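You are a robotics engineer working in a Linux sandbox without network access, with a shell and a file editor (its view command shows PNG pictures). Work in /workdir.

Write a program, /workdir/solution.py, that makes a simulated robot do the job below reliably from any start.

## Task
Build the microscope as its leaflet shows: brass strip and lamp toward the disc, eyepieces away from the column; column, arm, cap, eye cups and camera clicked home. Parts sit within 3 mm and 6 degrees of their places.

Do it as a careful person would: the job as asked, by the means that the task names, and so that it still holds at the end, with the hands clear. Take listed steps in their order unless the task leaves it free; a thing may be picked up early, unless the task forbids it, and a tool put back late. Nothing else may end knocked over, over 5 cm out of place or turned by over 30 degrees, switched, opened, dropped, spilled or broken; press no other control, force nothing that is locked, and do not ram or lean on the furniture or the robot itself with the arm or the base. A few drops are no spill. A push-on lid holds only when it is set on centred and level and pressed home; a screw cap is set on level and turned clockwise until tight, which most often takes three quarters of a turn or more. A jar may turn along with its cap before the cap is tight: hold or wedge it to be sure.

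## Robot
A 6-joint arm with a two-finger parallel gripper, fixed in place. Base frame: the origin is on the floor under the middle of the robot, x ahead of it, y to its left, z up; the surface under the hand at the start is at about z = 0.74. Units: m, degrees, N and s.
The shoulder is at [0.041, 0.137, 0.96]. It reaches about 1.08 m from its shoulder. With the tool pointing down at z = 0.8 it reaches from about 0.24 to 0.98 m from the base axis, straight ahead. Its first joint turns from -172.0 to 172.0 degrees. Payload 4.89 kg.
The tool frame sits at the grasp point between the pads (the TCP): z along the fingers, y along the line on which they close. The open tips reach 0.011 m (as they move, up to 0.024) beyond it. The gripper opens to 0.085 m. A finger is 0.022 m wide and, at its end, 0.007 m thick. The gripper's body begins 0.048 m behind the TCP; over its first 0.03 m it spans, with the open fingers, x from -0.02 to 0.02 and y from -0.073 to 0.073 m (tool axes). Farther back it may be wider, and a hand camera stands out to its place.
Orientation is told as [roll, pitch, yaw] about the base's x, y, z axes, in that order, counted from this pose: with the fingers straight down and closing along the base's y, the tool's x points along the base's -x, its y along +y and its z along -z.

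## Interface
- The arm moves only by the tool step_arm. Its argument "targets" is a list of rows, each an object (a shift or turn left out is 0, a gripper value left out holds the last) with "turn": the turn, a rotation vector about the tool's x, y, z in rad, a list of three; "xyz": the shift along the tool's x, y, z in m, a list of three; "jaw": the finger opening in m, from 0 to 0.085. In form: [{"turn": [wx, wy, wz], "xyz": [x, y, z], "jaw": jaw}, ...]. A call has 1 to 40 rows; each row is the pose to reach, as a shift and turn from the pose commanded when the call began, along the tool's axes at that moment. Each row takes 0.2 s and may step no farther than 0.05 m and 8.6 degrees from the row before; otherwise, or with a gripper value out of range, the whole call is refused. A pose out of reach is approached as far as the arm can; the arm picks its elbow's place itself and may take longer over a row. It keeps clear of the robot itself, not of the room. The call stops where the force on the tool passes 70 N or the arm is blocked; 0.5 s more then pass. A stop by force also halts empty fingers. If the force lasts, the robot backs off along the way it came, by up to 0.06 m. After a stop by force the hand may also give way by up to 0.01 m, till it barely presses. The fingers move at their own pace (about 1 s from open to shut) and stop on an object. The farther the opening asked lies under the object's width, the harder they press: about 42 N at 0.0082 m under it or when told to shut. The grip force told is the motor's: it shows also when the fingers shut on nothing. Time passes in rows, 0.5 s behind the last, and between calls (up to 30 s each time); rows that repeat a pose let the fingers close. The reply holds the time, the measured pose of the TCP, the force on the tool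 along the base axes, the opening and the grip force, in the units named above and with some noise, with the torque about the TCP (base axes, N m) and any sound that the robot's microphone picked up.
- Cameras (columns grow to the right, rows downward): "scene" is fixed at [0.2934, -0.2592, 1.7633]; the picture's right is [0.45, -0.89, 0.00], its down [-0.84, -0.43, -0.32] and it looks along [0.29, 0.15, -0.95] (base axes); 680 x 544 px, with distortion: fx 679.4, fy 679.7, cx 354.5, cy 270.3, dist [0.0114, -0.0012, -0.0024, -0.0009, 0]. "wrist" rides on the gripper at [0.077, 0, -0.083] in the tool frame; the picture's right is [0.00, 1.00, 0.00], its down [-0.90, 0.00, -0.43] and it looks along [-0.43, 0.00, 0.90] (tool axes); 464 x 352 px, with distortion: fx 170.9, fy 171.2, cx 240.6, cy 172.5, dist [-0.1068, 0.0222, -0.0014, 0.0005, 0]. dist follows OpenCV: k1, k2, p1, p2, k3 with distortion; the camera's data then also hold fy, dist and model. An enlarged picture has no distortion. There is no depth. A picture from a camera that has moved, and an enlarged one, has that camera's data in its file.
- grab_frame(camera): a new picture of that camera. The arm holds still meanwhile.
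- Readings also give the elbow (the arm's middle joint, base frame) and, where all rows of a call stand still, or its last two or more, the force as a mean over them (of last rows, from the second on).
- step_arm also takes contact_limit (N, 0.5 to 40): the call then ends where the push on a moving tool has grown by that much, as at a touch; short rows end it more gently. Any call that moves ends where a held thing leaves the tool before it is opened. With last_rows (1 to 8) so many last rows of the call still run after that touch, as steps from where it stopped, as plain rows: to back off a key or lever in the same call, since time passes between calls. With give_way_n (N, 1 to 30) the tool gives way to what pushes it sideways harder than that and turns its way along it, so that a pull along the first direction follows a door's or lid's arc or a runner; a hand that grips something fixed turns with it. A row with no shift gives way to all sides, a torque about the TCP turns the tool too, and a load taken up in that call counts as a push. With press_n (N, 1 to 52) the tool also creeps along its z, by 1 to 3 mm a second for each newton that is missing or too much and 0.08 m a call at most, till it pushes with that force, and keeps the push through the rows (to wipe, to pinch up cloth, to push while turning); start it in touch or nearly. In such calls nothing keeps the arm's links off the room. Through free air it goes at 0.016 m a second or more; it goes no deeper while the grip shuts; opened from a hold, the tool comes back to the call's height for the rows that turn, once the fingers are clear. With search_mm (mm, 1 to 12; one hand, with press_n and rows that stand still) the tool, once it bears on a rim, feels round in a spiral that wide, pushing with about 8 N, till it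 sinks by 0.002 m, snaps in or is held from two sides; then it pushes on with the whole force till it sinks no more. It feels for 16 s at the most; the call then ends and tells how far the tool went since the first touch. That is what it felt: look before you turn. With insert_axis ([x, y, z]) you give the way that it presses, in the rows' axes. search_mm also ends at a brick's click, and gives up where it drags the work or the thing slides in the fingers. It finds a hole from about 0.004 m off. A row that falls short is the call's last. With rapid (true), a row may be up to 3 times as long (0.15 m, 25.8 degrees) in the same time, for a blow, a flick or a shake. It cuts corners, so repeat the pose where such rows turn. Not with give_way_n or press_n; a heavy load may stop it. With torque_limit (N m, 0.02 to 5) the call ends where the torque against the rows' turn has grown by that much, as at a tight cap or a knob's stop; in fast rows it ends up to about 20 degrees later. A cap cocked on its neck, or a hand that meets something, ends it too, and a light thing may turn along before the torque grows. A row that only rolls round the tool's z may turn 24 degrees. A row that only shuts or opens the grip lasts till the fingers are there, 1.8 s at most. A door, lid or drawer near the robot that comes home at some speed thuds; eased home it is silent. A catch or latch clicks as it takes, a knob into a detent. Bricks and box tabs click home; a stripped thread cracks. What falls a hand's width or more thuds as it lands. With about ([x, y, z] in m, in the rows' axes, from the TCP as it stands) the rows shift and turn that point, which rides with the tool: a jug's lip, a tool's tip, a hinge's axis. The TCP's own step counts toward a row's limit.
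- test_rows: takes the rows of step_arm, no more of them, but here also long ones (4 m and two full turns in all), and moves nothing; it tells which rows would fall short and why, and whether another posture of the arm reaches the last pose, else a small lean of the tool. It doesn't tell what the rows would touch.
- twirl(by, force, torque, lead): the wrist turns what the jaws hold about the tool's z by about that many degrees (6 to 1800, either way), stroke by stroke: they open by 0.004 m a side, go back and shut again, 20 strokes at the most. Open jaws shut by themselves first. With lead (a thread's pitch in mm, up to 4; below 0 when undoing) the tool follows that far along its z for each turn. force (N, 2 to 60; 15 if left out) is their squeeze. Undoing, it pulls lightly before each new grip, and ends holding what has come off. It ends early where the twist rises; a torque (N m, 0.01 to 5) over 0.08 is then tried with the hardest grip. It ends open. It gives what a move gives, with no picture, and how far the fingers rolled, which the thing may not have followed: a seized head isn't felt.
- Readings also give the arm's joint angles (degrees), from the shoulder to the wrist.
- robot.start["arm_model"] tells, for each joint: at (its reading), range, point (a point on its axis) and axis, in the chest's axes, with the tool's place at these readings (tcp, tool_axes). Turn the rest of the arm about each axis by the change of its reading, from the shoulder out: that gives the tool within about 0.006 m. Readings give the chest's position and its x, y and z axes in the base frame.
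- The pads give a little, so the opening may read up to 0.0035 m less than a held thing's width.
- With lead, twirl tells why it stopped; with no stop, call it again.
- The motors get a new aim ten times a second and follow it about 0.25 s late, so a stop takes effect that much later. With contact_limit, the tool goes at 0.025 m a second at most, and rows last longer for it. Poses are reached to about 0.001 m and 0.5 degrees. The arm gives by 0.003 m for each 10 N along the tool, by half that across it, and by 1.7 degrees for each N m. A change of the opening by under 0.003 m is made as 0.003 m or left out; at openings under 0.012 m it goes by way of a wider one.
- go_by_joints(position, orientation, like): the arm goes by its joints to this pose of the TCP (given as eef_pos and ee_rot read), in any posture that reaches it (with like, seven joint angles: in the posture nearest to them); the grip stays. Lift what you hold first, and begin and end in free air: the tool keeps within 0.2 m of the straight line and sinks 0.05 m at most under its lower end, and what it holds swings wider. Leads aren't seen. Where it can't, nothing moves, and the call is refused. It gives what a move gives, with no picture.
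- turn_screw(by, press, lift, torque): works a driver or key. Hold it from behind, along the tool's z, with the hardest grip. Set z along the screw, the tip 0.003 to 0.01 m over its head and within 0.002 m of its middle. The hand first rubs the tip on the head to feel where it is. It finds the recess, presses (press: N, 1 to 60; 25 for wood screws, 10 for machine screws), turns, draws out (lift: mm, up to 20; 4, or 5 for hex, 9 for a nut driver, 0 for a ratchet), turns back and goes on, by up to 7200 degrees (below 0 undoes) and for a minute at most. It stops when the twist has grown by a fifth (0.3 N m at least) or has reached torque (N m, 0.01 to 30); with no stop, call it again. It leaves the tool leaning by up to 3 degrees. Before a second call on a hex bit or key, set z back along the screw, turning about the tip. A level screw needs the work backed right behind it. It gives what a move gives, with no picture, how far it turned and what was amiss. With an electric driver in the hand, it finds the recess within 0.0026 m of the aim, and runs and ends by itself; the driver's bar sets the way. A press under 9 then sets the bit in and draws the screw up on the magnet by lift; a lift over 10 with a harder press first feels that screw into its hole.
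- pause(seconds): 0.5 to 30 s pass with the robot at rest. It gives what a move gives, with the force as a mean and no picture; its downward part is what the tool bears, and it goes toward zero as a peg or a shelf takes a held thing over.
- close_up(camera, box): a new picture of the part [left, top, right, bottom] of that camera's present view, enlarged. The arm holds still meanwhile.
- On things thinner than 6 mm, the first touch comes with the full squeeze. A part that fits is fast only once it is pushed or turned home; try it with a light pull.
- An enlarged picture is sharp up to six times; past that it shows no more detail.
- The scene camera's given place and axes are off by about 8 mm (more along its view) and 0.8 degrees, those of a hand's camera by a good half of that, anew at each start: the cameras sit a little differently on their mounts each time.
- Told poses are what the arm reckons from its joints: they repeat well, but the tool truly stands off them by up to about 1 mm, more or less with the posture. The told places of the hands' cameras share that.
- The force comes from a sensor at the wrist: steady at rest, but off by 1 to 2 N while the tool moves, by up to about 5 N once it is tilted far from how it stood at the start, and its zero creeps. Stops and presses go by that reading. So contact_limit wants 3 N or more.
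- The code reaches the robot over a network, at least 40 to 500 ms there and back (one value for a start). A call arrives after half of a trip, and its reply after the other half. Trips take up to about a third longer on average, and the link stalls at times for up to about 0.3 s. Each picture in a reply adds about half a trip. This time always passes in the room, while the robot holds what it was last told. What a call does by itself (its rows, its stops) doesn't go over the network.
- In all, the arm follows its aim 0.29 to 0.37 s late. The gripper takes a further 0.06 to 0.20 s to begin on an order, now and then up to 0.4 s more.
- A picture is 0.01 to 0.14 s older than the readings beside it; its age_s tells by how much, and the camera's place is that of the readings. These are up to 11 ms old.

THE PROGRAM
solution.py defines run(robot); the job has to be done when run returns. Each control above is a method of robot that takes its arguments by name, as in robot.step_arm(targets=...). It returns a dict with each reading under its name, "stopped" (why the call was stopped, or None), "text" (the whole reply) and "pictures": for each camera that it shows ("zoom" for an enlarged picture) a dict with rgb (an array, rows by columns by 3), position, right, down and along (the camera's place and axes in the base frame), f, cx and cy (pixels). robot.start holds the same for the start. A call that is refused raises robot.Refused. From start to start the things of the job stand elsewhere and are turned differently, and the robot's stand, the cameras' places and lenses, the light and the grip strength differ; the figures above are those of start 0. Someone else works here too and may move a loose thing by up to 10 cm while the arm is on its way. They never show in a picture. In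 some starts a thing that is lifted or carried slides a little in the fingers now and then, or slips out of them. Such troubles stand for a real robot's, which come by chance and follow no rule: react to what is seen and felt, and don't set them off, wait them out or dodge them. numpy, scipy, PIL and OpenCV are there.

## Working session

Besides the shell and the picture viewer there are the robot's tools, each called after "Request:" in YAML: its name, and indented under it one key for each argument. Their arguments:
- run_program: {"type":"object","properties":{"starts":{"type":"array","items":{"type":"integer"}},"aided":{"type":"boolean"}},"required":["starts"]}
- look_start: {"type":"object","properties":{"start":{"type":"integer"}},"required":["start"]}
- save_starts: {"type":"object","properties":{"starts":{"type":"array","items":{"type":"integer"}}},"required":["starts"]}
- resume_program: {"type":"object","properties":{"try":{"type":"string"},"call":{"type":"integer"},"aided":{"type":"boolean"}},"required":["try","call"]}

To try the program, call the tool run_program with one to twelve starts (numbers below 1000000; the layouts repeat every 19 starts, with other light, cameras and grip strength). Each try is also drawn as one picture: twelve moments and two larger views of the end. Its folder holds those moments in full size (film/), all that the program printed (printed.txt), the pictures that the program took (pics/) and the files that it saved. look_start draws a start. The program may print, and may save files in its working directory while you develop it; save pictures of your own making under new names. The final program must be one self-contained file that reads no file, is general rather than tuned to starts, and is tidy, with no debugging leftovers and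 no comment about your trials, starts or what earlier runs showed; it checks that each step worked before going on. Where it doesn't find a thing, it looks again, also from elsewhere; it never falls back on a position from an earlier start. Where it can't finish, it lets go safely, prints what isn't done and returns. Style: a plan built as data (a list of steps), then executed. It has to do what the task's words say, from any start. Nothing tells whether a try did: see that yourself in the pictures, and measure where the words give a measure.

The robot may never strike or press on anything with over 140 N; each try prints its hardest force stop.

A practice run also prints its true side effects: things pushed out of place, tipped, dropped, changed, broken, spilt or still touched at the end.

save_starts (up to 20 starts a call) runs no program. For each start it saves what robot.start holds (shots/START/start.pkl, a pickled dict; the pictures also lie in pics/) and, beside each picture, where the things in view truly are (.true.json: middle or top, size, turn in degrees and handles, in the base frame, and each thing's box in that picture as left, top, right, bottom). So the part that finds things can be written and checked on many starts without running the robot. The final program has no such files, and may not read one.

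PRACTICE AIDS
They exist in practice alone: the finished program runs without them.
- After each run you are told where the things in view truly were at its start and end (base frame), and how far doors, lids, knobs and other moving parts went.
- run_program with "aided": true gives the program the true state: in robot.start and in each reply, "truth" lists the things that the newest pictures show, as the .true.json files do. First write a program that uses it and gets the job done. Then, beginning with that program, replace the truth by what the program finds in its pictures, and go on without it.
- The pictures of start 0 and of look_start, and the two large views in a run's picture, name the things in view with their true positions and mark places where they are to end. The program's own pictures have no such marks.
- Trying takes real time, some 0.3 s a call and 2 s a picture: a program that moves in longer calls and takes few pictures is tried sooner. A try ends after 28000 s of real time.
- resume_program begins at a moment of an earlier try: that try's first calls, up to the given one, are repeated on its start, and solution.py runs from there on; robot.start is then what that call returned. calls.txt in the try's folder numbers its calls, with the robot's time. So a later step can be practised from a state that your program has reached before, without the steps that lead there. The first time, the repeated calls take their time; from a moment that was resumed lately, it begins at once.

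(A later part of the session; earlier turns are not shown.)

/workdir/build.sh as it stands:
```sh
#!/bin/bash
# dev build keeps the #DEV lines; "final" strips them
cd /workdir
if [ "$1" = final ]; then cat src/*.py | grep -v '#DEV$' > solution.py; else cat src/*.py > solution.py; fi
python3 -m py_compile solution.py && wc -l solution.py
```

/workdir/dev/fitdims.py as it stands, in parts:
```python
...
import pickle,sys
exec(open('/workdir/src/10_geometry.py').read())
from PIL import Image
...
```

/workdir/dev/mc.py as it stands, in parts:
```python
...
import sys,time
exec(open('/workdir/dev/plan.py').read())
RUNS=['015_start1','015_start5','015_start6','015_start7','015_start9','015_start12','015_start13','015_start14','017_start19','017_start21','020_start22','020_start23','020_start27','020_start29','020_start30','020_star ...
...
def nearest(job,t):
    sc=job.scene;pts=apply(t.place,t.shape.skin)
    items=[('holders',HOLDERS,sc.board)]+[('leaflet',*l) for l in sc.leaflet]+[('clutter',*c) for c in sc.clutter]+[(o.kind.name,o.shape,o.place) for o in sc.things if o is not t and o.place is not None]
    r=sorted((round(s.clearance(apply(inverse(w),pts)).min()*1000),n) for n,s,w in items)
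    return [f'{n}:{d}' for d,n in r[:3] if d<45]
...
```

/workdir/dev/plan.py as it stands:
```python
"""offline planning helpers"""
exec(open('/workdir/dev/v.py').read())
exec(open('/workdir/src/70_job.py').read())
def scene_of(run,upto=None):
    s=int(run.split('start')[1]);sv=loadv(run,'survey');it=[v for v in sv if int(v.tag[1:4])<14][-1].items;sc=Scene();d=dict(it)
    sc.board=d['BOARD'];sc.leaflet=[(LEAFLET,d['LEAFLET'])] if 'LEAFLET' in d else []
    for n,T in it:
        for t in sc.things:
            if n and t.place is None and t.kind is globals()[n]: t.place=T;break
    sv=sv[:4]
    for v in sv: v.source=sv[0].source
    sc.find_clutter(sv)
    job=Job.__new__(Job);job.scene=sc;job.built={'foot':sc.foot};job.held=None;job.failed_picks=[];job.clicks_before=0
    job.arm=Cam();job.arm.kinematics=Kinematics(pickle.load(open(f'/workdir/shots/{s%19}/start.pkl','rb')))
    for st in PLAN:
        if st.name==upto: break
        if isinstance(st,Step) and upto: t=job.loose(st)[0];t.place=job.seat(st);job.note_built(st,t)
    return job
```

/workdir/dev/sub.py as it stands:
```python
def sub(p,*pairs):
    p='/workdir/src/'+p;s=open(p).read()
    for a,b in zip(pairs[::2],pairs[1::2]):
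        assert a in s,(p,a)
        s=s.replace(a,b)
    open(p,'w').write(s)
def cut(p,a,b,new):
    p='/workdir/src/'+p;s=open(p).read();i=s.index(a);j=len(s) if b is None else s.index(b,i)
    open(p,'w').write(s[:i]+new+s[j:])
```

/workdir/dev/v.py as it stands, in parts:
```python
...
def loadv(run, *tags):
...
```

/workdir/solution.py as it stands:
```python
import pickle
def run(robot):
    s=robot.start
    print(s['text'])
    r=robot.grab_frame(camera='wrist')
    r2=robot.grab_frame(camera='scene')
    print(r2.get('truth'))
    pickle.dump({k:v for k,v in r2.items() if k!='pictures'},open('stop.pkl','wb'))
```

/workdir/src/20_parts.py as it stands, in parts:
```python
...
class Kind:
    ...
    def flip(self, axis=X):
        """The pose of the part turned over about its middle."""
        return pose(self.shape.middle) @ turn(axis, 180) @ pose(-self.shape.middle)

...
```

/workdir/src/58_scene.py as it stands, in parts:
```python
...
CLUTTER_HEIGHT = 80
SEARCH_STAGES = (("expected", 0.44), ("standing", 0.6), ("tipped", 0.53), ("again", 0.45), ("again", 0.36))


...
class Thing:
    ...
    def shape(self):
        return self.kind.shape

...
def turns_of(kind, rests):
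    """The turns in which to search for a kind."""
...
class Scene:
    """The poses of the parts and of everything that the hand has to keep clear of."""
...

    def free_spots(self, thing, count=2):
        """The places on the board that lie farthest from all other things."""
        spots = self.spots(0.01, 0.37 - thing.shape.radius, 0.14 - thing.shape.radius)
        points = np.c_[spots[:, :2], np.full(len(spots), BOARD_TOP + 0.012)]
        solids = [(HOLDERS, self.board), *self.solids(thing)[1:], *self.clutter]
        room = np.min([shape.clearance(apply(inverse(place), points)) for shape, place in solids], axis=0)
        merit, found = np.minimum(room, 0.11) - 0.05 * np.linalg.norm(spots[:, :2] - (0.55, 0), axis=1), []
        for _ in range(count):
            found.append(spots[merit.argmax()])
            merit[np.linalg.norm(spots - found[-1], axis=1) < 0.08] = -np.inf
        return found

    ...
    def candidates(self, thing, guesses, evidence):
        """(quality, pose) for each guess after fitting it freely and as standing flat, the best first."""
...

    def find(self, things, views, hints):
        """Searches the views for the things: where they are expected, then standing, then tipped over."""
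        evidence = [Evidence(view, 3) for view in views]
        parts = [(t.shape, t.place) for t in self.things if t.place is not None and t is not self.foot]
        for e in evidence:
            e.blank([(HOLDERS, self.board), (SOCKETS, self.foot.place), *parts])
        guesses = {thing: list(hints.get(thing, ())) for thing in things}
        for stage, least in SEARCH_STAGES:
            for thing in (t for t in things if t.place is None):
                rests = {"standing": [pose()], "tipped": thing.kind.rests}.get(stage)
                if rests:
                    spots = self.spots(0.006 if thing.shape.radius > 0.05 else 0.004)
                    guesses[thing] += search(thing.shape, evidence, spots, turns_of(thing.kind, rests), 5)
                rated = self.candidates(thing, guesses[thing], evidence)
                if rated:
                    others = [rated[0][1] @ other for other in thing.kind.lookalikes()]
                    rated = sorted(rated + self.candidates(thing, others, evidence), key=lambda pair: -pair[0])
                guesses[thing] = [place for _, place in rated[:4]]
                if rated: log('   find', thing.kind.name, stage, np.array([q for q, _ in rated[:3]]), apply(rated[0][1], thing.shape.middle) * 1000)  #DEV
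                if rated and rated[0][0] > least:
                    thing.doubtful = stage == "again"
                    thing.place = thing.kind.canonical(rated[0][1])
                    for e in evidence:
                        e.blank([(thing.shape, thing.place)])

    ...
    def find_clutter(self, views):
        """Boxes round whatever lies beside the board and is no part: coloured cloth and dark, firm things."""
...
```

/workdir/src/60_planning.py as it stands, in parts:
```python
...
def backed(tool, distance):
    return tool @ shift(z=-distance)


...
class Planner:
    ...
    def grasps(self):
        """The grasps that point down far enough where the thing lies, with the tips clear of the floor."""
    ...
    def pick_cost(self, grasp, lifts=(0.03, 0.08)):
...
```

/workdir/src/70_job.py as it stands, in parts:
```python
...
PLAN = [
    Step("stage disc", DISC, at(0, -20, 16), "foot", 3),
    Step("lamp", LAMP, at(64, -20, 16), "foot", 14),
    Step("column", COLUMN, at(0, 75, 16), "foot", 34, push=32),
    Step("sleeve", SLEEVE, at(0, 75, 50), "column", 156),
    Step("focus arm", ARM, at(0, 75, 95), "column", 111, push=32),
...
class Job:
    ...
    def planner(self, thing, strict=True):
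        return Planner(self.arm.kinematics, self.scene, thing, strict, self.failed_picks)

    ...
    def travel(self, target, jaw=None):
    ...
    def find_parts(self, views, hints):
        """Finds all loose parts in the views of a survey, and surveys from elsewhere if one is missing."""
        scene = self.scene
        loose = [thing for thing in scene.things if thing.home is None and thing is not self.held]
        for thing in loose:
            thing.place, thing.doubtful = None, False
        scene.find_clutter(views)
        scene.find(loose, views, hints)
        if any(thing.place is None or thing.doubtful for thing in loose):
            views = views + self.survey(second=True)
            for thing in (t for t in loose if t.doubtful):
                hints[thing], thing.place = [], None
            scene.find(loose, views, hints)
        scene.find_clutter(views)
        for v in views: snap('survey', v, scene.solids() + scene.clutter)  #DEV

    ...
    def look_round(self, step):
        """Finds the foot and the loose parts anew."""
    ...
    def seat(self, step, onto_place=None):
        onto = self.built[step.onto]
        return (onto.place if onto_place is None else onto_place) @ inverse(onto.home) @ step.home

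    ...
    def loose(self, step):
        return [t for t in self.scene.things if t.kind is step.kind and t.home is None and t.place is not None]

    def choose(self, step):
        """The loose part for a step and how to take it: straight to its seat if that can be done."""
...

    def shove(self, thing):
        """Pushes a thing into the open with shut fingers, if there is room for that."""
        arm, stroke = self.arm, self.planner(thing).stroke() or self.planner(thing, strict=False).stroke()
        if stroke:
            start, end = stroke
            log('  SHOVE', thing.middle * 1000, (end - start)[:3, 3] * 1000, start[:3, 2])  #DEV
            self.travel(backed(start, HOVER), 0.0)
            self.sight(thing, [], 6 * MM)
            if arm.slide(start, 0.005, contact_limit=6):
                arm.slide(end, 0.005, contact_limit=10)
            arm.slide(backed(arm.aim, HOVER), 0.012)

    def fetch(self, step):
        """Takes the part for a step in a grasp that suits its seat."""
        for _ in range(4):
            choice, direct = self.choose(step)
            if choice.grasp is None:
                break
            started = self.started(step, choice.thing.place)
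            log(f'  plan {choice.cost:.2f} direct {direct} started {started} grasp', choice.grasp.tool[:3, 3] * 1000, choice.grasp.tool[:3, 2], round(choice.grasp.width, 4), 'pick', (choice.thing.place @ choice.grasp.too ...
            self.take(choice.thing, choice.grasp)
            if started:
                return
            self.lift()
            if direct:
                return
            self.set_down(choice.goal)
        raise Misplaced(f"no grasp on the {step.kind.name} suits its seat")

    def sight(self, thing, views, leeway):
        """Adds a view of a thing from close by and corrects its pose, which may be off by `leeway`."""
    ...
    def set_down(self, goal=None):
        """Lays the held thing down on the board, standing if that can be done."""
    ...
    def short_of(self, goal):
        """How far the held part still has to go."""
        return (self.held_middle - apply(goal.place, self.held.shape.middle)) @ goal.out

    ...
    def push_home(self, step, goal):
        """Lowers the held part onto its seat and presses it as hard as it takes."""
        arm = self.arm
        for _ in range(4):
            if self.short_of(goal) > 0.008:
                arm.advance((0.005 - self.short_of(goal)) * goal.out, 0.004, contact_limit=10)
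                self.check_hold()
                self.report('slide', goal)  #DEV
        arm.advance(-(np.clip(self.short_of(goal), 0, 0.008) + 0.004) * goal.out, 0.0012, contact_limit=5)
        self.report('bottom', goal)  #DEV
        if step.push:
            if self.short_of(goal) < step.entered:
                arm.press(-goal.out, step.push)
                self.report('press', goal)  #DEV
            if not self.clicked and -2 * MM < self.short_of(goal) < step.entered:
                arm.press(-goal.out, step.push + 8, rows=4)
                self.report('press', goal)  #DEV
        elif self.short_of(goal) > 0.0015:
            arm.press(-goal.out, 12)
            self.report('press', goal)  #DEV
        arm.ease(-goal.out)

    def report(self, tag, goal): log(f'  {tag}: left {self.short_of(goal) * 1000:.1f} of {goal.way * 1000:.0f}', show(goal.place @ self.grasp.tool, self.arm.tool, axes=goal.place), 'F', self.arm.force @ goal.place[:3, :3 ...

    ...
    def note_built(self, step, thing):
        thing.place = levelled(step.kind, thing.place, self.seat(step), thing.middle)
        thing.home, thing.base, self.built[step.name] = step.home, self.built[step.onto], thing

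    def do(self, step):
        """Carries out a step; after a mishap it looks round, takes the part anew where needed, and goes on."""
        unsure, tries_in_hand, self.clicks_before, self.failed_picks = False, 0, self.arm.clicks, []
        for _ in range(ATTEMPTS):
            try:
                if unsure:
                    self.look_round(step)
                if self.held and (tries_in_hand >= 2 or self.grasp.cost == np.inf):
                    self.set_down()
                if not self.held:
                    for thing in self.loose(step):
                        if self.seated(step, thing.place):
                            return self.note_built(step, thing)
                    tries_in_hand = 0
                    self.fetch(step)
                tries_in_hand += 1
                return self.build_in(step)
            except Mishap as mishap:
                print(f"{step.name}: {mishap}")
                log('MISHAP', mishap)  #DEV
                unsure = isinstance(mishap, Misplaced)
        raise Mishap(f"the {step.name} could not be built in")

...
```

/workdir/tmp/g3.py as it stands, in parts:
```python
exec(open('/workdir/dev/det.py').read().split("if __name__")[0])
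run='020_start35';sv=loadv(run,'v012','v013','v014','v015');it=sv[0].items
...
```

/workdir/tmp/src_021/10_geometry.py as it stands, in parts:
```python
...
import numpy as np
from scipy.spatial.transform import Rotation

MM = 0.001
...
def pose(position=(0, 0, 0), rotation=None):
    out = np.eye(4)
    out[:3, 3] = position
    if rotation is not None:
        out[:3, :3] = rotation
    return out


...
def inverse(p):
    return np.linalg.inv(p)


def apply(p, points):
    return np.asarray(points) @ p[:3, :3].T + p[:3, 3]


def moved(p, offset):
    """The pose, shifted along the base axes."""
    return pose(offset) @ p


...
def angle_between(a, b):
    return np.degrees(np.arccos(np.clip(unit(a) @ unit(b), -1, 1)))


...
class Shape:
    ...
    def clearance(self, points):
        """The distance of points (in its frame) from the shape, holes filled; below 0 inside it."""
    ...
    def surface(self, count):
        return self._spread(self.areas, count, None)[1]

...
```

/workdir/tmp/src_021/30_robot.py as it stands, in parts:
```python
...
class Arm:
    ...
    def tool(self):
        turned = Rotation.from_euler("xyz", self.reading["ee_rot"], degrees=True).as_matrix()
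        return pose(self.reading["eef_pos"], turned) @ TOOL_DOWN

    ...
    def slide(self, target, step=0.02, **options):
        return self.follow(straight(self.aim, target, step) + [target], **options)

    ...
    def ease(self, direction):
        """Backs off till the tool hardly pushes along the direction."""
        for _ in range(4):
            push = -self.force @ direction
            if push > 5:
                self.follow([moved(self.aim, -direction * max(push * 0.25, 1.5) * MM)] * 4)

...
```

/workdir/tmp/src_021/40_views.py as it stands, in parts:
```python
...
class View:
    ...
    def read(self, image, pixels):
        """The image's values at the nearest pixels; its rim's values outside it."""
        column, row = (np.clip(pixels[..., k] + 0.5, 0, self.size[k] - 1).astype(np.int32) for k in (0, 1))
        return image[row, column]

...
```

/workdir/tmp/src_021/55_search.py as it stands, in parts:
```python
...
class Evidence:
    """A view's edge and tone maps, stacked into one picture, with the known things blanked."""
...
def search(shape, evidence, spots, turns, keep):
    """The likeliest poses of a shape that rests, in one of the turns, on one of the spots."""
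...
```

```bash
cd /workdir && cat > tmp/e1.py <<'EOF'
exec(open('/workdir/dev/sub.py').read())
sub('70_job.py',
'''            self.report('press', goal)  #DEV
        arm.ease(-goal.out)

''','''            self.report('press', goal)  #DEV
        arm.ease(-goal.out)
        slid = -self.short_of(goal)
        if slid > 3 * MM:
            self.grasp.tool = inverse(moved(self.held_place, slid * goal.out)) @ arm.tool

''',
'''                if self.held and (tries_in_hand >= 2 or self.grasp.cost == np.inf):
                    self.set_down()
''','''                if self.held and (tries_in_hand >= 2 or self.grasp.cost == np.inf):
                    if tries_in_hand >= 2 and step.kind.alike:
                        self.grasp.tool = step.kind.flip() @ self.grasp.tool
                    self.set_down()
                    self.look_round(step)
''',
'''        """Carries out a step; after a mishap it looks round, takes the part anew where needed, and goes on."""''',
'''        """Carries out a step; after a mishap it looks round, takes the part anew where needed, and goes on.
        A part that looks alike from both ends and won't go home is taken to be upside down."""''',
'''                hints[thing], thing.place = [], None
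            scene.find(loose, views, hints)
''','''                hints[thing], thing.place = [], None
            scene.find(loose, views, hints, THOROUGH_SEARCH)
''')
sub('58_scene.py',
'''SEARCH_STAGES = (("expected", 0.44), ("standing", 0.6), ("tipped", 0.53), ("again", 0.45), ("again", 0.36))
''','''QUICK_SEARCH = (("expected", 0.44), ("standing", 0.6), ("tipped", 0.53), ("again", 0.45), ("again", 0.36))
THOROUGH_SEARCH = (*QUICK_SEARCH[:-1], ("perched", 0.42), QUICK_SEARCH[-1])
''',
'''    def free_spots(self, thing, count=2):''',
'''    def perches(self):
        """Spots on top of the things that stand on the table, and half way up them."""
        spots, solids = self.spots(0.004), [*self.solids(), *self.firm_clutter]
        skin = np.concatenate([apply(place, shape.surface(1500)) for shape, place in solids if shape is not LEAFLET])
        nearby = cKDTree(skin[:, :2]).query_ball_point(spots[:, :2], 0.012)
        rise = np.array([skin[near, 2].max(initial=0) for near in nearby]) - spots[:, 2]
        return np.concatenate([(spots + np.outer(share * rise, Z))[rise > 0.01] for share in (0.5, 1)])

    def is_clear(self, shape, place):
        """Whether a shape in that pose keeps out of all known things."""
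        skin = apply(place, shape.skin)
        return all((other.clearance(apply(inverse(where), skin)) < -2 * MM).mean() < 0.15 for other, where in self.solids())

    def free_spots(self, thing, count=2):''',
'''    def find(self, things, views, hints):
        """Searches the views for the things: where they are expected, then standing, then tipped over."""
''','''    def find(self, things, views, hints, stages=QUICK_SEARCH):
        """Searches the views for the things in stages, each with the least quality that it accepts."""
''',
'''        for stage, least in SEARCH_STAGES:''','''        for stage, least in stages:''',
'''                rated = self.candidates(thing, guesses[thing], evidence)
                if rated:
''','''                if stage == "perched":
                    turns = turns_of(thing.kind, [pose(), *thing.kind.rests])
                    places = search(thing.shape, [Evidence(view, 3) for view in views], self.perches(), turns, 30)
                    guesses[thing] += [place for place in places if self.is_clear(thing.shape, place)][:8]
                rated = self.candidates(thing, guesses[thing], evidence)
                if rated:
''',
'''thing.doubtful = stage == "again"''','''thing.doubtful = stage in ("again", "perched")''')
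sub('10_geometry.py','from scipy.spatial.transform','from scipy.spatial import cKDTree\nfrom scipy.spatial.transform')
EOF
python3 tmp/e1.py; ./build.sh; cat dev/det.py dev/v.py; grep -n -E "STEP|DROP|MISHAP|find" runs/021_start4/log.txt | tail -50; ls runs/021_start4 | grep survey
```

```text
2265 solution.py
"""offline detection test: python3 dev/det.py run..."""
exec(open('/workdir/dev/v.py').read())
def dataset(run):
    s=int(run.split('start')[1]);sc=Scene()
    if run.startswith('007'):
        fn=f'/workdir/tmp/ds_{run}.pkl';c,vs=load(s);c.green=np.array([85.0,120.0,102.0]);sv=vs[:4]
        if not os.path.exists(fn):
            sc.board=find_board(sv);f=sc.find_foot(sv,True)
            sc.foot.place=fit(FOOT.shape,f,spread(5,.3,.02,3),vs,blurs=(5,3,2,1,.5,0,0),count=400,calibrate=True)
            sc.fit_board(sv);sc.find_leaflet(sv[1],sv)
            pickle.dump((sc.board,sc.foot.place,[p for _,p in sc.leaflet],c.mount),open(fn,'wb'))
        sc.board,sc.foot.place,l,c.mount=pickle.load(open(fn,'rb'));sc.leaflet=[(LEAFLET,p) for p in l]
    else:
        sv=loadv(run,'v005','v006','v007','v008','v009','v010');sv=[v for v in sv if 'survey' in v.tag][:4];it=dict(sv[0].items)
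        for v in sv: v.source=sv[0].source
        sc.board,sc.foot.place=it['BOARD'],it['FOOT'];sc.leaflet=[(LEAFLET,it['LEAFLET'])] if 'LEAFLET' in it else []
    return s,sc,sv
def errors(s,sc):
    tr=truth(s);out=[]
    for t in sc.things:
        if t.place is None: out.append('MISSING '+t.kind.name);continue
        x=min((x for k,x in tr if k is t.kind),key=lambda x:np.linalg.norm(t.middle-x['centre']))
        d=np.linalg.norm(t.middle-x['centre'])*1000;tl=angle_between(t.place[:3,2],Z);dy=(heading(t.place)-x['yaw']+180)%360-180
        if d>2 or abs(tl-x['tilt'])>1.5 or (t.kind.sides==1 and abs(dy)>3): out.append(f"{t.kind.name} {d:.1f}mm tilt {tl:.1f}/{x['tilt']} dyaw {dy:.0f}")
    return out
if __name__=='__main__':
  for run in sys.argv[1:]:
    s,sc,sv=dataset(run);lines=[];log=lambda *a: lines.append(a);t0=time.time()
    col=[t for t in sc.things if t.kind is COLUMN][0];loose=sc.things[1:]
    sc.find_clutter(sv);sc.find(loose,sv,{col:[sc.board@COLUMN_HOLDER@turn(Z,a) for a in(0,90,180,270)]});t1=time.time()
    ev=[Evidence(v,3) for v in sv];o=[]
    for t in loose:
        if t.place is not None:
            su=support(t.shape,t.place,sv,sc.solids(t));q=likeness(t.shape,t.place,ev,sc.solids(t));o.append(f'{t.kind.name.split()[-1][:4]} {su*100:.0f}/{q*100:.0f}'+'?'*t.doubtful)
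    open(f'/workdir/tmp/det_{run}.log','w').write('\n'.join(' '.join(map(str,l)) for l in lines))
    print(run,f'{t1-t0:.0f}s','leaflet' if sc.leaflet else 'NO LEAFLET',' '.join(o),'\n   ERR',errors(s,sc),flush=True)
"""views.pkl helpers and joint dimension fit (development only)"""
exec(open('/workdir/dev/off.py').read())
def loadv(run, *tags):
    out=[]
    with open(f'/workdir/runs/{run}/views.pkl','rb') as fh:
        while True:
            try: name,rgb,known,f,centre,tool,jaw,mount,items=pickle.load(fh)
            except EOFError: break
            if tags and not any(t in name for t in tags): continue
            c=Cam();c.mount=mount;c.told_mount=mount;c.green=np.array([85.0,120.0,102.0])
            v=View([dict(rgb=rgb,f=f,cx=centre[0],cy=centre[1])],tool,jaw,c);v.known=known;v.tag=name;v.items=items;v.run=run;out.append(v)
    return out
def fitpar(build,par,free,views,doubt=spread(1.5,1.5,2,2),blurs=(1,.6,.4,.25,.15,0,0),others=lambda v:[],prior=1.0):
    par=dict(par);Ts=[v.items[0][1] for v in views];n=len(free)
    for blur in blurs:
        S=build(par);Sd=[build({**par,k:par[k]+0.02}) for k in free];rows=[]
        for v,T in zip(views,Ts):
            eye=apply(inverse(T),v.eye);e,P,D=S.outline(eye,500,lambda p:v.shows(apply(T,p)))
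            s=Sighting(v,S,T,others(v),500,blur*MM);seen=~v.hidden(apply(T,P),others(v));e,P=e[seen],P[seen]
            a,b=S.points[S.edges[e,0]],S.points[S.edges[e,1]];fr=(np.linalg.norm(P-a,axis=1)/np.linalg.norm(b-a,axis=1))[:,None]
            Jp=np.array([(((S2.points[S.edges[e,0]]*(1-fr)+S2.points[S.edges[e,1]]*fr-P)@T[:3,:3].T)*s.gradient).sum(1)/0.02 for S2 in Sd]).T.reshape(len(P),n)
            pv=T@pose(S.middle);rows.append((s,Jp,s.jacobian(pv)*doubt,pv))
        x=np.zeros(n+6*len(views))
        for _ in range(5):
            H=np.diag(np.r_[np.full(n,1/prior**2),np.ones(6*len(views))]);g=np.zeros(len(x))
            for i,(s,Jp,Jt,pv) in enumerate(rows):
                idx=np.r_[np.arange(n),n+6*i+np.arange(6)];J=np.c_[Jp,Jt];t,w=s.match(J@x[idx]);W=J.T*(w*s.weights/(1.2*s.blur)**2)
                H[np.ix_(idx,idx)]+=W@J;g[idx]+=W@t
            x=np.linalg.solve(H,g)
        for i,k in enumerate(free): par[k]+=x[i]
        Ts=[nudged(r[3],x[n+6*i:n+6*i+6]*doubt)@inverse(r[3])@T for i,(r,T) in enumerate(zip(rows,Ts))]
    sd=np.sqrt(np.diag(np.linalg.inv(H)));S=build(par)
    print(' '.join(f'{k}={par[k]:.2f}'+('?' if sd[i]>0.15 else '') for i,k in enumerate(free)))
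    print('  support',np.array([support(S,T,[v],others(v)) for v,T in zip(views,Ts)]))
    return par,Ts
def crop(v,S,T,size=460,n=500):
    u=v.pixels(apply(T,S.points));lo=np.clip(u.min(0)-10,0,v.size-2).astype(int);hi=np.clip(u.max(0)+10,lo+2,v.size).astype(int)
    sc=size/max(hi-lo);im=(255*(np.clip(v.rgb,0,255)/255.)**.6).astype(np.uint8)[lo[1]:hi[1],lo[0]:hi[0]]
    im=cv2.resize(im,None,fx=sc,fy=sc,interpolation=cv2.INTER_CUBIC)
    if n:
        P=apply(T,S.outline(apply(inverse(T),v.eye),n)[1])
        for x,y in np.round((v.pixels(P[~v.hidden(P,[])])-lo+.5)*sc-.5).astype(int):
            if 0<=y<im.shape[0] and 0<=x<im.shape[1]: im[y,x]=(255,0,0)
    return im
201:[ 310.0]    find stage disc again [0.15 0.12 0.1 ] [ 628.89 -468.89  745.57]
202:[ 310.0] MISHAP no stage disc is to be seen
208:[ 336.1]    find binocular head expected [0.7  0.09 0.08] [ 501.66 -207.57  787.81]
209:[ 336.1]    find focus arm expected [0.54 0.31 0.11] [603.85 134.89 769.1 ]
210:[ 336.1]    find column expected [0.59 0.48 0.46] [693.05 233.27 842.51]
211:[ 336.1]    find zoom body expected [0.68 0.18 0.14] [ 704.43 -169.59  783.29]
212:[ 336.1]    find camera expected [0.65 0.14 0.13] [ 508.34 -368.21  768.03]
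213:[ 336.1]    find stage disc expected [0.] [593.54 -34.56 769.11]
214:[ 336.1]    find sleeve expected [0.8] [555.68 382.86 762.32]
215:[ 336.1]    find eyepiece expected [0.64 0.31 0.3 ] [ 617.18 -248.12  769.08]
216:[ 336.1]    find eyepiece expected [0.59 0.25 0.25] [ 673.23 -300.15  769.07]
217:[ 336.1]    find eye cup expected [0.71] [ 557.98 -311.    755.01]
218:[ 336.1]    find eye cup expected [0.71] [ 603.25 -375.06  754.96]
219:[ 336.1]    find column cap expected [0.63 0.51 0.5 ] [548.66 217.83 757.18]
220:[ 336.1]    find lamp expected [0.67 0.22 0.13] [750.8  366.85 775.06]
221:[ 336.1]    find camera adapter expected [0.53 0.51 0.51] [ 653.74 -389.6   768.42]
222:[ 336.1]    find stage disc standing [0.18 0.16 0.08] [ 626.35 -465.61  745.36]
223:[ 336.1]    find stage disc tipped [0.17 0.16 0.08] [ 626.48 -465.79  745.38]
224:[ 336.1]    find stage disc again [0.17 0.17 0.08] [ 626.64 -466.1   745.39]
225:[ 336.1]    find stage disc again [0.17 0.16 0.08] [ 626.61 -465.98  745.38]
230:[ 360.8]    find stage disc expected [0.] [592.96 -35.26 768.61]
231:[ 360.8]    find stage disc standing [0.14 0.11 0.1 ] [ 628.1  -467.67  745.38]
232:[ 360.8]    find stage disc tipped [0.14 0.12 0.1 ] [ 627.91 -467.39  745.36]
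233:[ 360.8]    find stage disc again [0.13 0.12 0.1 ] [ 627.74 -467.29  745.37]
234:[ 360.8]    find stage disc again [0.13 0.12 0.1 ] [ 627.9  -467.44  745.4 ]
235:[ 360.8] MISHAP no stage disc is to be seen
241:[ 387.6]    find binocular head expected [0.71 0.09 0.08] [ 501.79 -207.58  787.94]
242:[ 387.6]    find focus arm expected [0.53 0.31 0.11] [603.78 135.16 768.97]
243:[ 387.6]    find column expected [0.58 0.47 0.44] [692.96 233.39 842.54]
244:[ 387.6]    find zoom body expected [0.69 0.13 0.13] [ 704.66 -169.6   782.82]
245:[ 387.6]    find camera expected [0.65 0.14 0.13] [ 508.46 -368.34  767.99]
246:[ 387.6]    find stage disc expected [0.] [593.43 -34.34 769.13]
247:[ 387.6]    find sleeve expected [0.77] [555.69 382.82 762.76]
248:[ 387.6]    find eyepiece expected [0.66 0.3  0.3 ] [ 617.29 -248.09  769.01]
249:[ 387.6]    find eyepiece expected [0.61 0.25 0.25] [ 673.29 -300.07  769.  ]
250:[ 387.6]    find eye cup expected [0.71] [ 558.13 -311.07  754.97]
251:[ 387.6]    find eye cup expected [0.69] [ 603.33 -375.19  754.93]
252:[ 387.6]    find column cap expected [0.64 0.51 0.51] [548.58 218.24 756.05]
253:[ 387.6]    find lamp expected [0.66 0.22 0.12] [750.78 366.98 775.07]
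254:[ 387.6]    find camera adapter expected [0.54 0.52 0.52] [ 653.74 -389.69  768.41]
255:[ 387.6]    find stage disc standing [0.15 0.15 0.08] [ 557.29 -465.98  745.42]
256:[ 387.6]    find stage disc tipped [0.16 0.15 0.08] [ 557.15 -466.1   745.44]
257:[ 387.6]    find stage disc again [0.15 0.15 0.08] [ 557.06 -465.97  745.41]
258:[ 387.6]    find stage disc again [0.16 0.15 0.08] [ 557.08 -465.97  745.41]
263:[ 410.9]    find stage disc expected [0.] [592.55 -35.85 768.81]
264:[ 410.9]    find stage disc standing [0.15 0.13 0.1 ] [ 628.84 -468.82  745.52]
265:[ 410.9]    find stage disc tipped [0.15 0.12 0.1 ] [ 628.95 -468.94  745.54]
266:[ 410.9]    find stage disc again [0.15 0.12 0.1 ] [ 629.03 -468.94  745.52]
267:[ 410.9]    find stage disc again [0.16 0.12 0.1 ] [ 628.49 -468.12  747.41]
268:[ 410.9] MISHAP no stage disc is to be seen
v005_survey.png
v006_survey.png
v007_survey.png
v008_survey.png
v012_survey.png
v013_survey.png
v014_survey.png
v015_survey.png
v016_survey.png
v017_survey.png
v018_survey.png
v019_survey.png
v020_survey.png
v021_survey.png
v022_survey.png
v023_survey.png
v024_survey.png
v025_survey.png
v026_survey.png
v027_survey.png
v028_survey.png
v029_survey.png
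v030_survey.png
v031_survey.png
v032_survey.png
v033_survey.png
v034_survey.png
v035_survey.png
v036_survey.png
v037_survey.png
v038_survey.png
v039_survey.png
v040_survey.png
v041_survey.png
v042_survey.png
v043_survey.png
v044_survey.png
v045_survey.png
v046_survey.png
v047_survey.png
v048_survey.png
v049_survey.png
v050_survey.png
v051_survey.png
v052_survey.png
v053_survey.png
v054_survey.png
v055_survey.png
v056_survey.png
v057_survey.png
v058_survey.png
v059_survey.png
v060_survey.png
v061_survey.png
v062_survey.png
v063_survey.png
v064_survey.png
v065_survey.png
v066_survey.png
v067_survey.png
```

```bash
cd /workdir && cat > tmp/g4.py <<'EOF'
exec(open('/workdir/dev/det.py').read().split("if __name__")[0])
run='021_start4';sv=loadv(run,*[f'v0{k}' for k in range(12,20)]);it=sv[0].items
for v in sv: v.source=sv[0].source
sc=Scene();d=dict(it);sc.board=d['BOARD'];sc.leaflet=[(LEAFLET,d['LEAFLET'])]
for n,T in it:
    for t in sc.things:
        if n and t.place is None and t.kind is globals()[n]: t.place=T;break
sc.find_clutter(sv)
log=print
t0=time.time()
print(len(sc.perches()),len(sc.clutter),len(sc.firm_clutter))
sc.find([t for t in sc.things if t.place is None],sv,{},THOROUGH_SEARCH)
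print(time.time()-t0)
for t in sc.things:
    if t.kind is DISC: print(t.middle, angle_between(t.place[:3,2],Z))
EOF
python3 tmp/g4.py; cat dev/off.py | head -20
```

```text
10760 4 1
   find stage disc standing [0.14 0.11 0.1 ] [ 628.51 -468.63  745.51]
   find stage disc tipped [0.18 0.15 0.13] [ 560.29 -445.15  768.95]
   find stage disc again [0.18 0.15 0.13] [ 560.23 -445.12  769.09]
   find stage disc perched [0.61 0.18 0.15] [560.44 148.51 778.86]
25.17804789543152
[0.56 0.15 0.78] 0.9314945901883999
"""offline helpers (development only)"""
import glob,pickle,json,sys,time,os
os.environ.setdefault('OMP_NUM_THREADS','1');os.environ.setdefault('OPENBLAS_NUM_THREADS','1')
for _f in sorted(glob.glob('/workdir/src/[0-6]*.py')): exec(compile(open(_f).read(),_f,'exec'))
from PIL import Image
np.set_printoptions(precision=2,suppress=True,linewidth=170)
class Cam: pass
def load(s,run='007'):
    m,vs=pickle.load(open(f'/workdir/runs/{run}_start{s}/views.pkl','rb'))
    c=Cam();c.told_mount=m;c.mount=m.copy();out=[]
    for tag,rgb,known,f,centre,tool,jaw,j in vs:
        v=View([dict(rgb=rgb,f=f,cx=centre[0],cy=centre[1])],tool,jaw,c);v.known=known;v.tag=tag;out.append(v)
    return c,out
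NAMES={'microscope foot':FOOT,'black stage disc':DISC,'spot lamp':LAMP,'black spacer sleeve':SLEEVE,'zoom body':ZOOM,'binocular head':HEAD,'eyepiece':EYEPIECE,'silver camera adapter':ADAPTER,'square column':COLUMN,'focus arm':ARM,'column cap':CAP,'grey eye cup':CUP,'blue camera':CAMERA}
def truth(s):
    t=json.load(open(glob.glob(f'/workdir/shots/{s%19}/pics/*scene*.true.json')[0]))['things']
    return [(NAMES[x['name']],x) for x in t if x['name'] in NAMES]
def tpose(k,x):
    R=turn(Z,x['yaw']);return pose(np.array(x['centre'])-R[:3,:3]@k.shape.middle)@R
def overlay(v,items,sc=1,n=400,gamma=.8):
```

```bash
cd /workdir && sed -i "s#glob.glob('/workdir/src/\[0-6\]\*.py')#glob.glob(os.environ.get('SRC','/workdir/src')+'/[0-6]*.py')#" dev/off.py && sed -i "s#open('/workdir/src/70_job.py')#open(os.environ.get('SRC','/workdir/src')+'/70_job.py')#" dev/plan.py && cat > dev/plans.py <<'EOF'
"""the plans of all steps in all layouts"""
exec(open('/workdir/dev/mc.py').read().split("if __name__")[0])
log=lambda *a:None
for run in RUNS:
    job=scene_of(run);sc=job.scene
    print(run,'clutter',len(sc.clutter),[ (np.round(apply(inverse(sc.board),p[:3,3])[:2]*1000),np.round(np.ptp(s.points,axis=0)[:2]*1000)) for s,p in getattr(sc,'firm_clutter',[])],flush=True)
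    for st in PLAN:
        if not isinstance(st,Step): continue
        if not job.loose(st): print(run,st.name,'MISSING');break
        t0=time.time();c,d=job.choose(st);t=c.thing
        print(run,st.name,d,f'{c.cost:.2f}',np.round(c.grasp.tool[:3,3]*1000),np.round(c.grasp.tool[:3,2],2),round(c.grasp.width*1000),f'| {time.time()-t0:.1f}s',flush=True)
        t.place=job.seat(st);job.note_built(st,t)
EOF
(SRC=/workdir/tmp/src_021 python3 dev/plans.py > tmp/plans_old.txt 2>&1 &) ; python3 dev/plans.py > tmp/plans_new.txt 2>&1; sleep 5; grep clutter tmp/plans_new.txt; diff <(grep -v clutter tmp/plans_old.txt | cut -d'|' -f1) <(grep -v clutter tmp/plans_new.txt| cut -d'|' -f1); awk -F'|' '$2+0>4' tmp/plans_new.txt
```

```text
015_start1 clutter 4 [(array([490.,  10.]), array([124., 156.]))]
015_start5 clutter 4 [(array([490.,  10.]), array([124., 156.]))]
015_start6 clutter 4 [(array([506.,  10.]), array([132., 124.]))]
015_start7 clutter 4 [(array([494.,  10.]), array([124., 156.]))]
015_start9 clutter 4 [(array([504.,  10.]), array([124., 128.]))]
015_start12 clutter 4 [(array([490.,  10.]), array([124., 156.]))]
015_start13 clutter 4 [(array([486.,   6.]), array([156., 124.]))]
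35c35
< 015_start6 zoom body True 1.68 [-0.  8. 73.] [-0.   -0.62 -0.79] 55 
---
> 015_start6 zoom body True 1.72 [-0.  8. 73.] [-0.   -0.62 -0.79] 55 
58c58
< 015_start9 lamp False 9.45 [-2. 19. 55.] [ 0. -1. -0.] 32 
---
> 015_start9 lamp False 9.59 [-2. 19. 55.] [ 0. -1. -0.] 32 
81a82,93
> 015_start12 right eye cup True 0.62 [ 0.  0. 26.] [-0.  0. -1.] 33 
> 015_start12 camera adapter True 0.04 [ 0.  0. 42.] [-0.  0. -1.] 29 
> 015_start12 camera True 0.39 [-0.  0. 41.] [ 0.  0. -1.] 40 
> 015_start13 stage disc True 0.73 [-0.  0. 24.] [ 0. -0. -1.] 58 
> Traceback (most recent call last):
>   File "/workdir/dev/plans.py", line 10, in <module>
>     t0=time.time();c,d=job.choose(st);t=c.thing
>                        ~~~~~~~~~~^^^^
>   File "<string>", line 284, in choose
>   File "<string>", line 293, in shove
>   File "<string>", line 116, in travel
> AttributeError: 'Cam' object has no attribute 'aim'
015_start5 left eyepiece True 0.95 [-5.  3. 51.] [ 0.22 -0.13 -0.97] 30 | 4.5s
015_start7 left eyepiece True 0.87 [-0.  0. 46.] [-0.  0. -1.] 30 | 8.9s
015_start9 lamp False 9.59 [-2. 19. 55.] [ 0. -1. -0.] 32 | 6.8s
015_start12 sleeve True 2.77 [ 0. -9. 44.] [ 0.    0.62 -0.79] 34 | 4.4s
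```

```bash
cd /workdir && grep 015_start13 tmp/plans_old.txt | head -4; cat > tmp/g5.py <<'EOF'
exec(open('/workdir/dev/mc.py').read().split("if __name__")[0])
log=lambda *a:None
job=scene_of('015_start13','lamp');sc=job.scene;st=PLAN[1];t=job.loose(st)[0]
print(np.round(apply(inverse(sc.board),t.middle)*1000),nearest(job,t),t.place)
for strict in (True,False):
    p=job.planner(t,strict);gs=p.grasps();print(len(gs),[round(p.pick_cost(g),1) for g in gs][:60])
print(sc.leaflet[0][1], apply(inverse(sc.leaflet[0][1]),t.middle))
EOF
python3 tmp/g5.py; SRC=/workdir/tmp/src_021 python3 tmp/g5.py
```

```text
015_start13 clutter 4 []
015_start13 stage disc True 0.73 [-0.  0. 24.] [ 0. -0. -1.] 58 | 0.8s
[478. -74.  34.] ['clutter:6'] [[ 0.03  1.    0.08  0.51]
 [-0.99  0.01  0.13 -0.67]
 [ 0.13 -0.08  0.99  0.74]
 [ 0.    0.    0.    1.  ]]
362 [inf, inf, inf, inf, inf, inf, inf, inf, inf, inf, inf, inf, inf, inf, inf, inf, inf, inf, inf, inf, inf, inf, inf, inf, inf, inf, inf, inf, inf, inf, inf, inf, inf, inf, inf, inf, inf, inf, inf, inf, inf, inf, inf, inf, inf, inf, inf, inf, inf, inf, inf, inf, inf, inf, inf, inf, inf, inf, inf, inf]
362 [inf, inf, inf, inf, inf, inf, inf, inf, inf, inf, inf, inf, inf, inf, inf, inf, inf, inf, inf, inf, inf, inf, inf, inf, inf, inf, inf, inf, inf, inf, inf, inf, inf, inf, inf, inf, inf, inf, inf, inf, inf, inf, inf, inf, inf, inf, inf, inf, inf, inf, inf, inf, inf, inf, inf, inf, inf, inf, inf, inf]
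[[ 0.14  0.99 -0.01  0.81]
 [-0.99  0.14 -0.02 -0.21]
 [-0.02  0.01  1.    0.74]
 [ 0.    0.    0.    1.  ]] [ 0.41 -0.35  0.05]
[478. -74.  34.] ['clutter:6'] [[ 0.03  1.    0.08  0.51]
 [-0.99  0.01  0.13 -0.67]
 [ 0.13 -0.08  0.99  0.74]
 [ 0.    0.    0.    1.  ]]
324 [inf, inf, inf, inf, inf, inf, inf, inf, inf, inf, inf, inf, inf, inf, inf, inf, inf, inf, inf, inf, inf, inf, inf, inf, inf, inf, inf, inf, inf, inf, inf, inf, inf, inf, inf, inf, inf, inf, inf, inf, inf, inf, inf, inf, inf, inf, inf, inf, inf, inf, inf, inf, inf, inf, inf, inf, inf, inf, inf, inf]
324 [np.float64(0.4), np.float64(0.1), inf, inf, inf, inf, inf, inf, inf, inf, inf, inf, inf, inf, np.float64(0.4), np.float64(0.1), np.float64(0.4), np.float64(0.1), inf, inf, inf, inf, inf, inf, inf, inf, inf, inf, inf, inf, inf, inf, inf, inf, inf, inf, inf, inf, inf, inf, inf, inf, inf, inf, inf, inf, inf, inf, inf, inf, inf, inf, inf, inf, inf, inf, inf, inf, inf, inf]
[[ 0.14  0.99 -0.01  0.81]
 [-0.99  0.14 -0.02 -0.21]
 [-0.02  0.01  1.    0.74]
 [ 0.    0.    0.    1.  ]] [ 0.41 -0.35  0.05]
```

```bash
cd /workdir && grep -E "find lamp|MISHAP" runs/015_start13/log.txt | head -20; (python3 dev/det.py 015_start1 015_start5 015_start6 015_start7 015_start9 015_start12 015_start13 015_start14 017_start19 > tmp/d1.txt 2>&1 &); python3 dev/det.py 017_start21 020_start22 020_start23 020_start27 020_start29 020_start30 020_start34 020_start35 020_start36 020_start37 > tmp/d2.txt 2>&1; cat tmp/d1.txt tmp/d2.txt
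```

```text
[  45.2]    find lamp standing [0.55 0.4  0.38] [ 516.8  -661.04  774.25]
[ 139.9] MISHAP the lamp has shifted
[ 176.6] MISHAP the lamp is no longer where it was
[ 191.9]    find lamp expected [0.4] [ 514.53 -663.53  769.08]
[ 191.9]    find lamp standing [0.42 0.36 0.31] [ 513.97 -663.92  768.36]
[ 191.9]    find lamp tipped [0.71 0.57 0.55] [711.64 230.83 753.13]
015_start1 94s leaflet head 73/67 arm 80/70 colu 68/58 body 82/70 came 70/62 disc 76/73 slee 78/74 eyep 68/63 eyep 68/61 cup 76/72 cup 71/67 cap 78/70 lamp 76/68 adap 68/58 
   ERR ['sleeve 2.4mm tilt 17.4/18 dyaw -180', 'lamp 0.6mm tilt 76.2/75 dyaw 9']
015_start5 57s leaflet head 77/69 arm 83/72 colu 73/62 body 87/76 came 83/73 disc 86/82 slee 81/71 eyep 75/66 eyep 72/64 cup 77/74 cup 74/70 cap 78/73 lamp 74/63 adap 71/57 
   ERR []
015_start6 105s leaflet head 80/75 arm 86/75 colu 77/65 body 82/80 came 82/73 disc 89/85 slee 85/81 eyep 80/72 eyep 67/59 cup 83/78 cup 80/73 cap 82/75 lamp 76/67 adap 86/74 
   ERR []
015_start7 49s leaflet head 79/75 arm 81/69 colu 75/63 body 88/72 came 84/73 disc 89/85 slee 82/68 eyep 78/69 eyep 74/66 cup 78/75 cup 77/74 cap 83/77 lamp 82/73 adap 77/67 
   ERR []
015_start9 91s leaflet head 74/70 arm 79/70 colu 67/56 body 80/72 came 76/69 disc 85/81 slee 76/70 eyep 73/64 eyep 70/63 cup 78/75 cup 71/68 cap 69/62 lamp 75/68 adap 73/58 
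   ERR ['binocular head 2.2mm tilt 0.4/0 dyaw 0', 'column 2.3mm tilt 0.4/0 dyaw -1', 'stage disc 2.8mm tilt 1.6/0 dyaw -125', 'sleeve 3.1mm tilt 0.7/0 dyaw -89', 'column cap 2.4mm tilt 5.8/0 dyaw -90', 'lamp 3.3mm tilt 95.7/95 dyaw 1']
015_start12 30s leaflet head 74/67 arm 81/71 colu 68/57 body 83/70 came 74/67 disc 82/79 slee 72/52? eyep 72/65 eyep 69/60 cup 80/77 cup 72/67 cap 75/68 lamp 77/67 adap 74/63 
   ERR ['lamp 1.0mm tilt 0.0/0 dyaw -3']
015_start13 48s leaflet head 75/70 arm 83/72 colu 72/61 body 87/76 came 81/72 disc 87/83 slee 82/70 eyep 73/65 eyep 72/64 cup 78/74 cup 77/72 cap 82/75 lamp 81/74 adap 75/64 
   ERR []
017_start21 48s leaflet head 79/72 arm 83/72 colu 74/63 body 87/76 came 80/70 disc 86/83 slee 88/85 eyep 79/71 eyep 78/69 cup 81/77 cup 77/73 cap 82/74 lamp 83/69 adap 83/71 
   ERR []
020_start22 55s leaflet head 80/75 arm 85/74 colu 74/62 body 87/77 came 83/70 disc 84/80 eyep 75/69 eyep 72/64 cup 82/78 cup 76/70 cap 79/73 lamp 86/73 adap 78/67 
   ERR ['MISSING sleeve']
020_start23 57s leaflet head 78/75 arm 83/73 colu 73/62 body 86/71 came 81/72 disc 86/82 slee 87/84 eyep 76/68 eyep 76/67 cup 78/75 cup 76/72 cap 79/70 lamp 83/70 adap 68/58 
   ERR []
020_start27 55s leaflet head 80/72 arm 86/74 colu 76/65 body 89/75 came 84/73 disc 89/86 slee 85/82 eyep 76/68 eyep 75/67 cup 84/80 cup 79/76 cap 81/74 lamp 82/69 adap 88/75 
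   ERR []
020_start29 60s leaflet head 81/74 arm 88/77 colu 78/66 body 88/77 came 84/72 disc 86/82 slee 84/78 eyep 78/71 eyep 75/65 cup 80/77 cup 81/76 cap 82/73 lamp 82/69 adap 85/73 
   ERR []
020_start30 60s leaflet head 75/71 arm 84/73 colu 70/59 body 86/74 came 78/69 disc 86/82 slee 82/80 eyep 74/65 eyep 67/58 cup 79/76 cup 76/72 cap 75/68 lamp 82/68 adap 74/61 
   ERR []
020_start34 51s leaflet head 80/76 arm 85/75 colu 72/61 body 89/79 came 79/68 disc 89/85 slee 81/78 eyep 78/70 eyep 81/66 cup 81/78 cup 78/73 cap 84/76 lamp 85/74 adap 78/67 
   ERR ['sleeve 1.1mm tilt 12.6/16 dyaw 91']
020_start35 38s leaflet head 84/77 arm 85/75 colu 78/66 body 90/76 came 80/70 disc 90/86 slee 84/81 eyep 81/74 eyep 79/71 cup 87/83 cup 78/73 cap 82/74 lamp 88/74 adap 80/68 
   ERR []
020_start36 28s leaflet head 79/74 arm 85/75 colu 75/64 body 87/75 came 82/72 disc 87/84 slee 46/44? eyep 75/69 eyep 74/68 cup 80/76 cup 78/73 cap 82/75 lamp 86/75 adap 83/69 
   ERR ['binocular head 2.1mm tilt 0.3/0 dyaw 0', 'sleeve 2.1mm tilt 3.0/15 dyaw -162', 'lamp 2.1mm tilt 0.1/0 dyaw -2']
020_start37 27s leaflet head 78/73 arm 85/76 colu 72/61 body 88/75 came 83/76 disc 84/81 slee 86/84 eyep 74/68 eyep 72/65 cup 78/74 cup 75/71 cap 81/73 lamp 85/72 adap 82/65 
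   ERR []
```

```bash
cd /workdir && grep -E "find sleeve" runs/020_start22/log.txt | head; echo; grep "find sleeve" tmp/det_020_start22.log; echo; grep -E "find sleeve" runs/020_start36/log.txt | head;  grep "find sleeve" tmp/det_020_start36.log; tail -4 tmp/d1.txt; ls runs/020_start22 | head -20
```

```text
[  50.8]    find sleeve standing [0.27 0.25 0.25] [371.8  165.92 762.57]
[  50.8]    find sleeve tipped [0.3  0.3  0.29] [372.56 165.46 760.2 ]
[  50.8]    find sleeve again [0.34 0.3  0.3 ] [372.83 165.45 761.81]
[  50.8]    find sleeve again [0.3  0.29 0.24] [ 502.46 -559.27  762.52]
[  95.5]    find sleeve standing [0.72 0.29 0.29] [373.64 165.53 766.32]

   find sleeve standing [0.27 0.25 0.25] [371.85 165.85 762.56]
   find sleeve tipped [0.3  0.3  0.29] [370.37 165.7  757.79]
   find sleeve again [0.3  0.3  0.27] [ 502.47 -559.29  762.52]
   find sleeve again [0.3  0.29 0.27] [ 502.53 -559.28  762.53]

[  50.3]    find sleeve standing [0.35 0.21 0.17] [372.82 326.09 766.31]
[  50.3]    find sleeve tipped [0.35 0.34 0.24] [372.25 325.89 766.88]
[  50.3]    find sleeve again [0.35 0.34 0.22] [372.17 325.79 767.22]
[  50.3]    find sleeve again [0.39 0.35 0.22] [364.16 326.87 752.06]
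[  97.0]    find sleeve standing [0.73 0.21 0.18] [372.66 325.59 767.64]
   find sleeve standing [0.36 0.21 0.17] [372.8  326.08 766.47]
   find sleeve tipped [0.36 0.33 0.24] [372.24 325.81 767.16]
   find sleeve again [0.39 0.36 0.22] [364.21 326.87 751.48]
   find sleeve again [0.36 0.34 0.22] [372.25 325.82 767.18]
015_start12 30s leaflet head 74/67 arm 81/71 colu 68/57 body 83/70 came 74/67 disc 82/79 slee 72/52? eyep 72/65 eyep 69/60 cup 80/77 cup 72/67 cap 75/68 lamp 77/67 adap 74/63 
   ERR ['lamp 1.0mm tilt 0.0/0 dyaw -3']
015_start13 48s leaflet head 75/70 arm 83/72 colu 72/61 body 87/76 came 81/72 disc 87/83 slee 82/70 eyep 73/65 eyep 72/64 cup 78/74 cup 77/72 cap 82/75 lamp 81/74 adap 75/64 
   ERR []
calls.txt
film
film.png
log.txt
pics
printed.txt
solution.py
v001_calib.png
v002_calib.png
v003_calib.png
v004_leaflet.png
v005_survey.png
v006_survey.png
v007_survey.png
v008_survey.png
v009_survey.png
v010_survey.png
v011_survey.png
v012_survey.png
v013_sight_stage_disc.png
```

```bash
cd /workdir && cat > tmp/e1.py <<'EOF'
exec(open('/workdir/dev/sub.py').read())
cut('70_job.py','    def shove(self, thing):','    def fetch(self, step):','''    def shove(self, thing):
        """Pushes a thing into the open with shut fingers; where there is no room for that, doubts that it is there."""
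        arm, stroke = self.arm, self.planner(thing).stroke() or self.planner(thing, strict=False).stroke()
        if stroke is None:
            self.scene.mirages.append((thing.kind, thing.middle))
            return
        start, end = stroke
        log('  SHOVE', thing.middle * 1000, (end - start)[:3, 3] * 1000, start[:3, 2])  #DEV
        self.travel(backed(start, HOVER), 0.0)
        self.sight(thing, [], 6 * MM)
        if arm.slide(start, 0.005, contact_limit=6):
            arm.slide(end, 0.005, contact_limit=10)
        arm.slide(backed(arm.aim, HOVER), 0.012)

''')
EOF
python3 tmp/e1.py; python3 - <<'EOF'
p='/workdir/dev/plan.py';s=open(p).read()
s=s.replace("    sc.find_clutter(sv)\n","""    sc.find_clutter(sv)
    if run=='015_start13':
        l=[t for t in sc.things if t.kind is LAMP][0];l.place=None;sc.find([l],sv,{});sc.find_clutter(sv)
""")
open(p,'w').write(s)
p='/workdir/dev/plans.py';s=open(p).read()
s=s.replace("for run in RUNS:","for run in RUNS[int(sys.argv[1]):]:")
open(p,'w').write(s)
EOF
pkill -f dev/plans.py; (SRC=/workdir/tmp/src_021 python3 dev/plans.py 6 > tmp/plans_old.txt 2>&1 &) ; python3 dev/plans.py 6 > tmp/plans_new.txt 2>&1; while pgrep -f dev/plans.py >/dev/null; do sleep 3; done;  grep clutter tmp/plans_new.txt; diff <(grep -v -E "clutter|find" tmp/plans_old.txt | cut -d'|' -f1) <(grep -v -E "clutter|find" tmp/plans_new.txt| cut -d'|' -f1); awk -F'|' '$2+0>6' tmp/plans_new.txt
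```

```text
015_start13 clutter 4 [(array([486.,   6.]), array([156., 124.]))]
015_start14 clutter 4 [(array([492.,  10.]), array([124., 160.]))]
017_start19 clutter 4 [(array([504.,  10.]), array([124., 128.]))]
017_start21 clutter 5 [(array([440.,  10.]), array([124.,  56.])), (array([524.,  10.]), array([124.,  96.]))]
020_start22 clutter 4 [(array([504.,  10.]), array([128., 124.]))]
020_start23 clutter 4 [(array([486.,  10.]), array([156., 124.]))]
020_start27 clutter 4 [(array([492.,  10.]), array([124., 160.]))]
020_start29 clutter 4 [(array([504.,  14.]), array([124., 160.]))]
020_start30 clutter 4 [(array([490.,  10.]), array([124., 156.]))]
020_start34 clutter 4 [(array([492.,  10.]), array([124., 160.]))]
020_start35 clutter 4 [(array([492.,  10.]), array([124., 160.]))]
020_start36 clutter 4 [(array([492.,  10.]), array([124., 160.]))]
020_start37 clutter 4 [(array([492.,  10.]), array([124., 160.]))]
16c16
< 015_start14 lamp False 6.38 [ -8. -18.  65.] [ 0.31  0.79 -0.53] 32 
---
> 015_start14 lamp False 2.82 [ -2. -19.  55.] [-0.  1. -0.] 32 
015_start14 lamp False 2.82 [ -2. -19.  55.] [-0.  1. -0.] 32 | 10.4s
```

```bash
cd /workdir && ./build.sh
```

```text
2267 solution.py
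```

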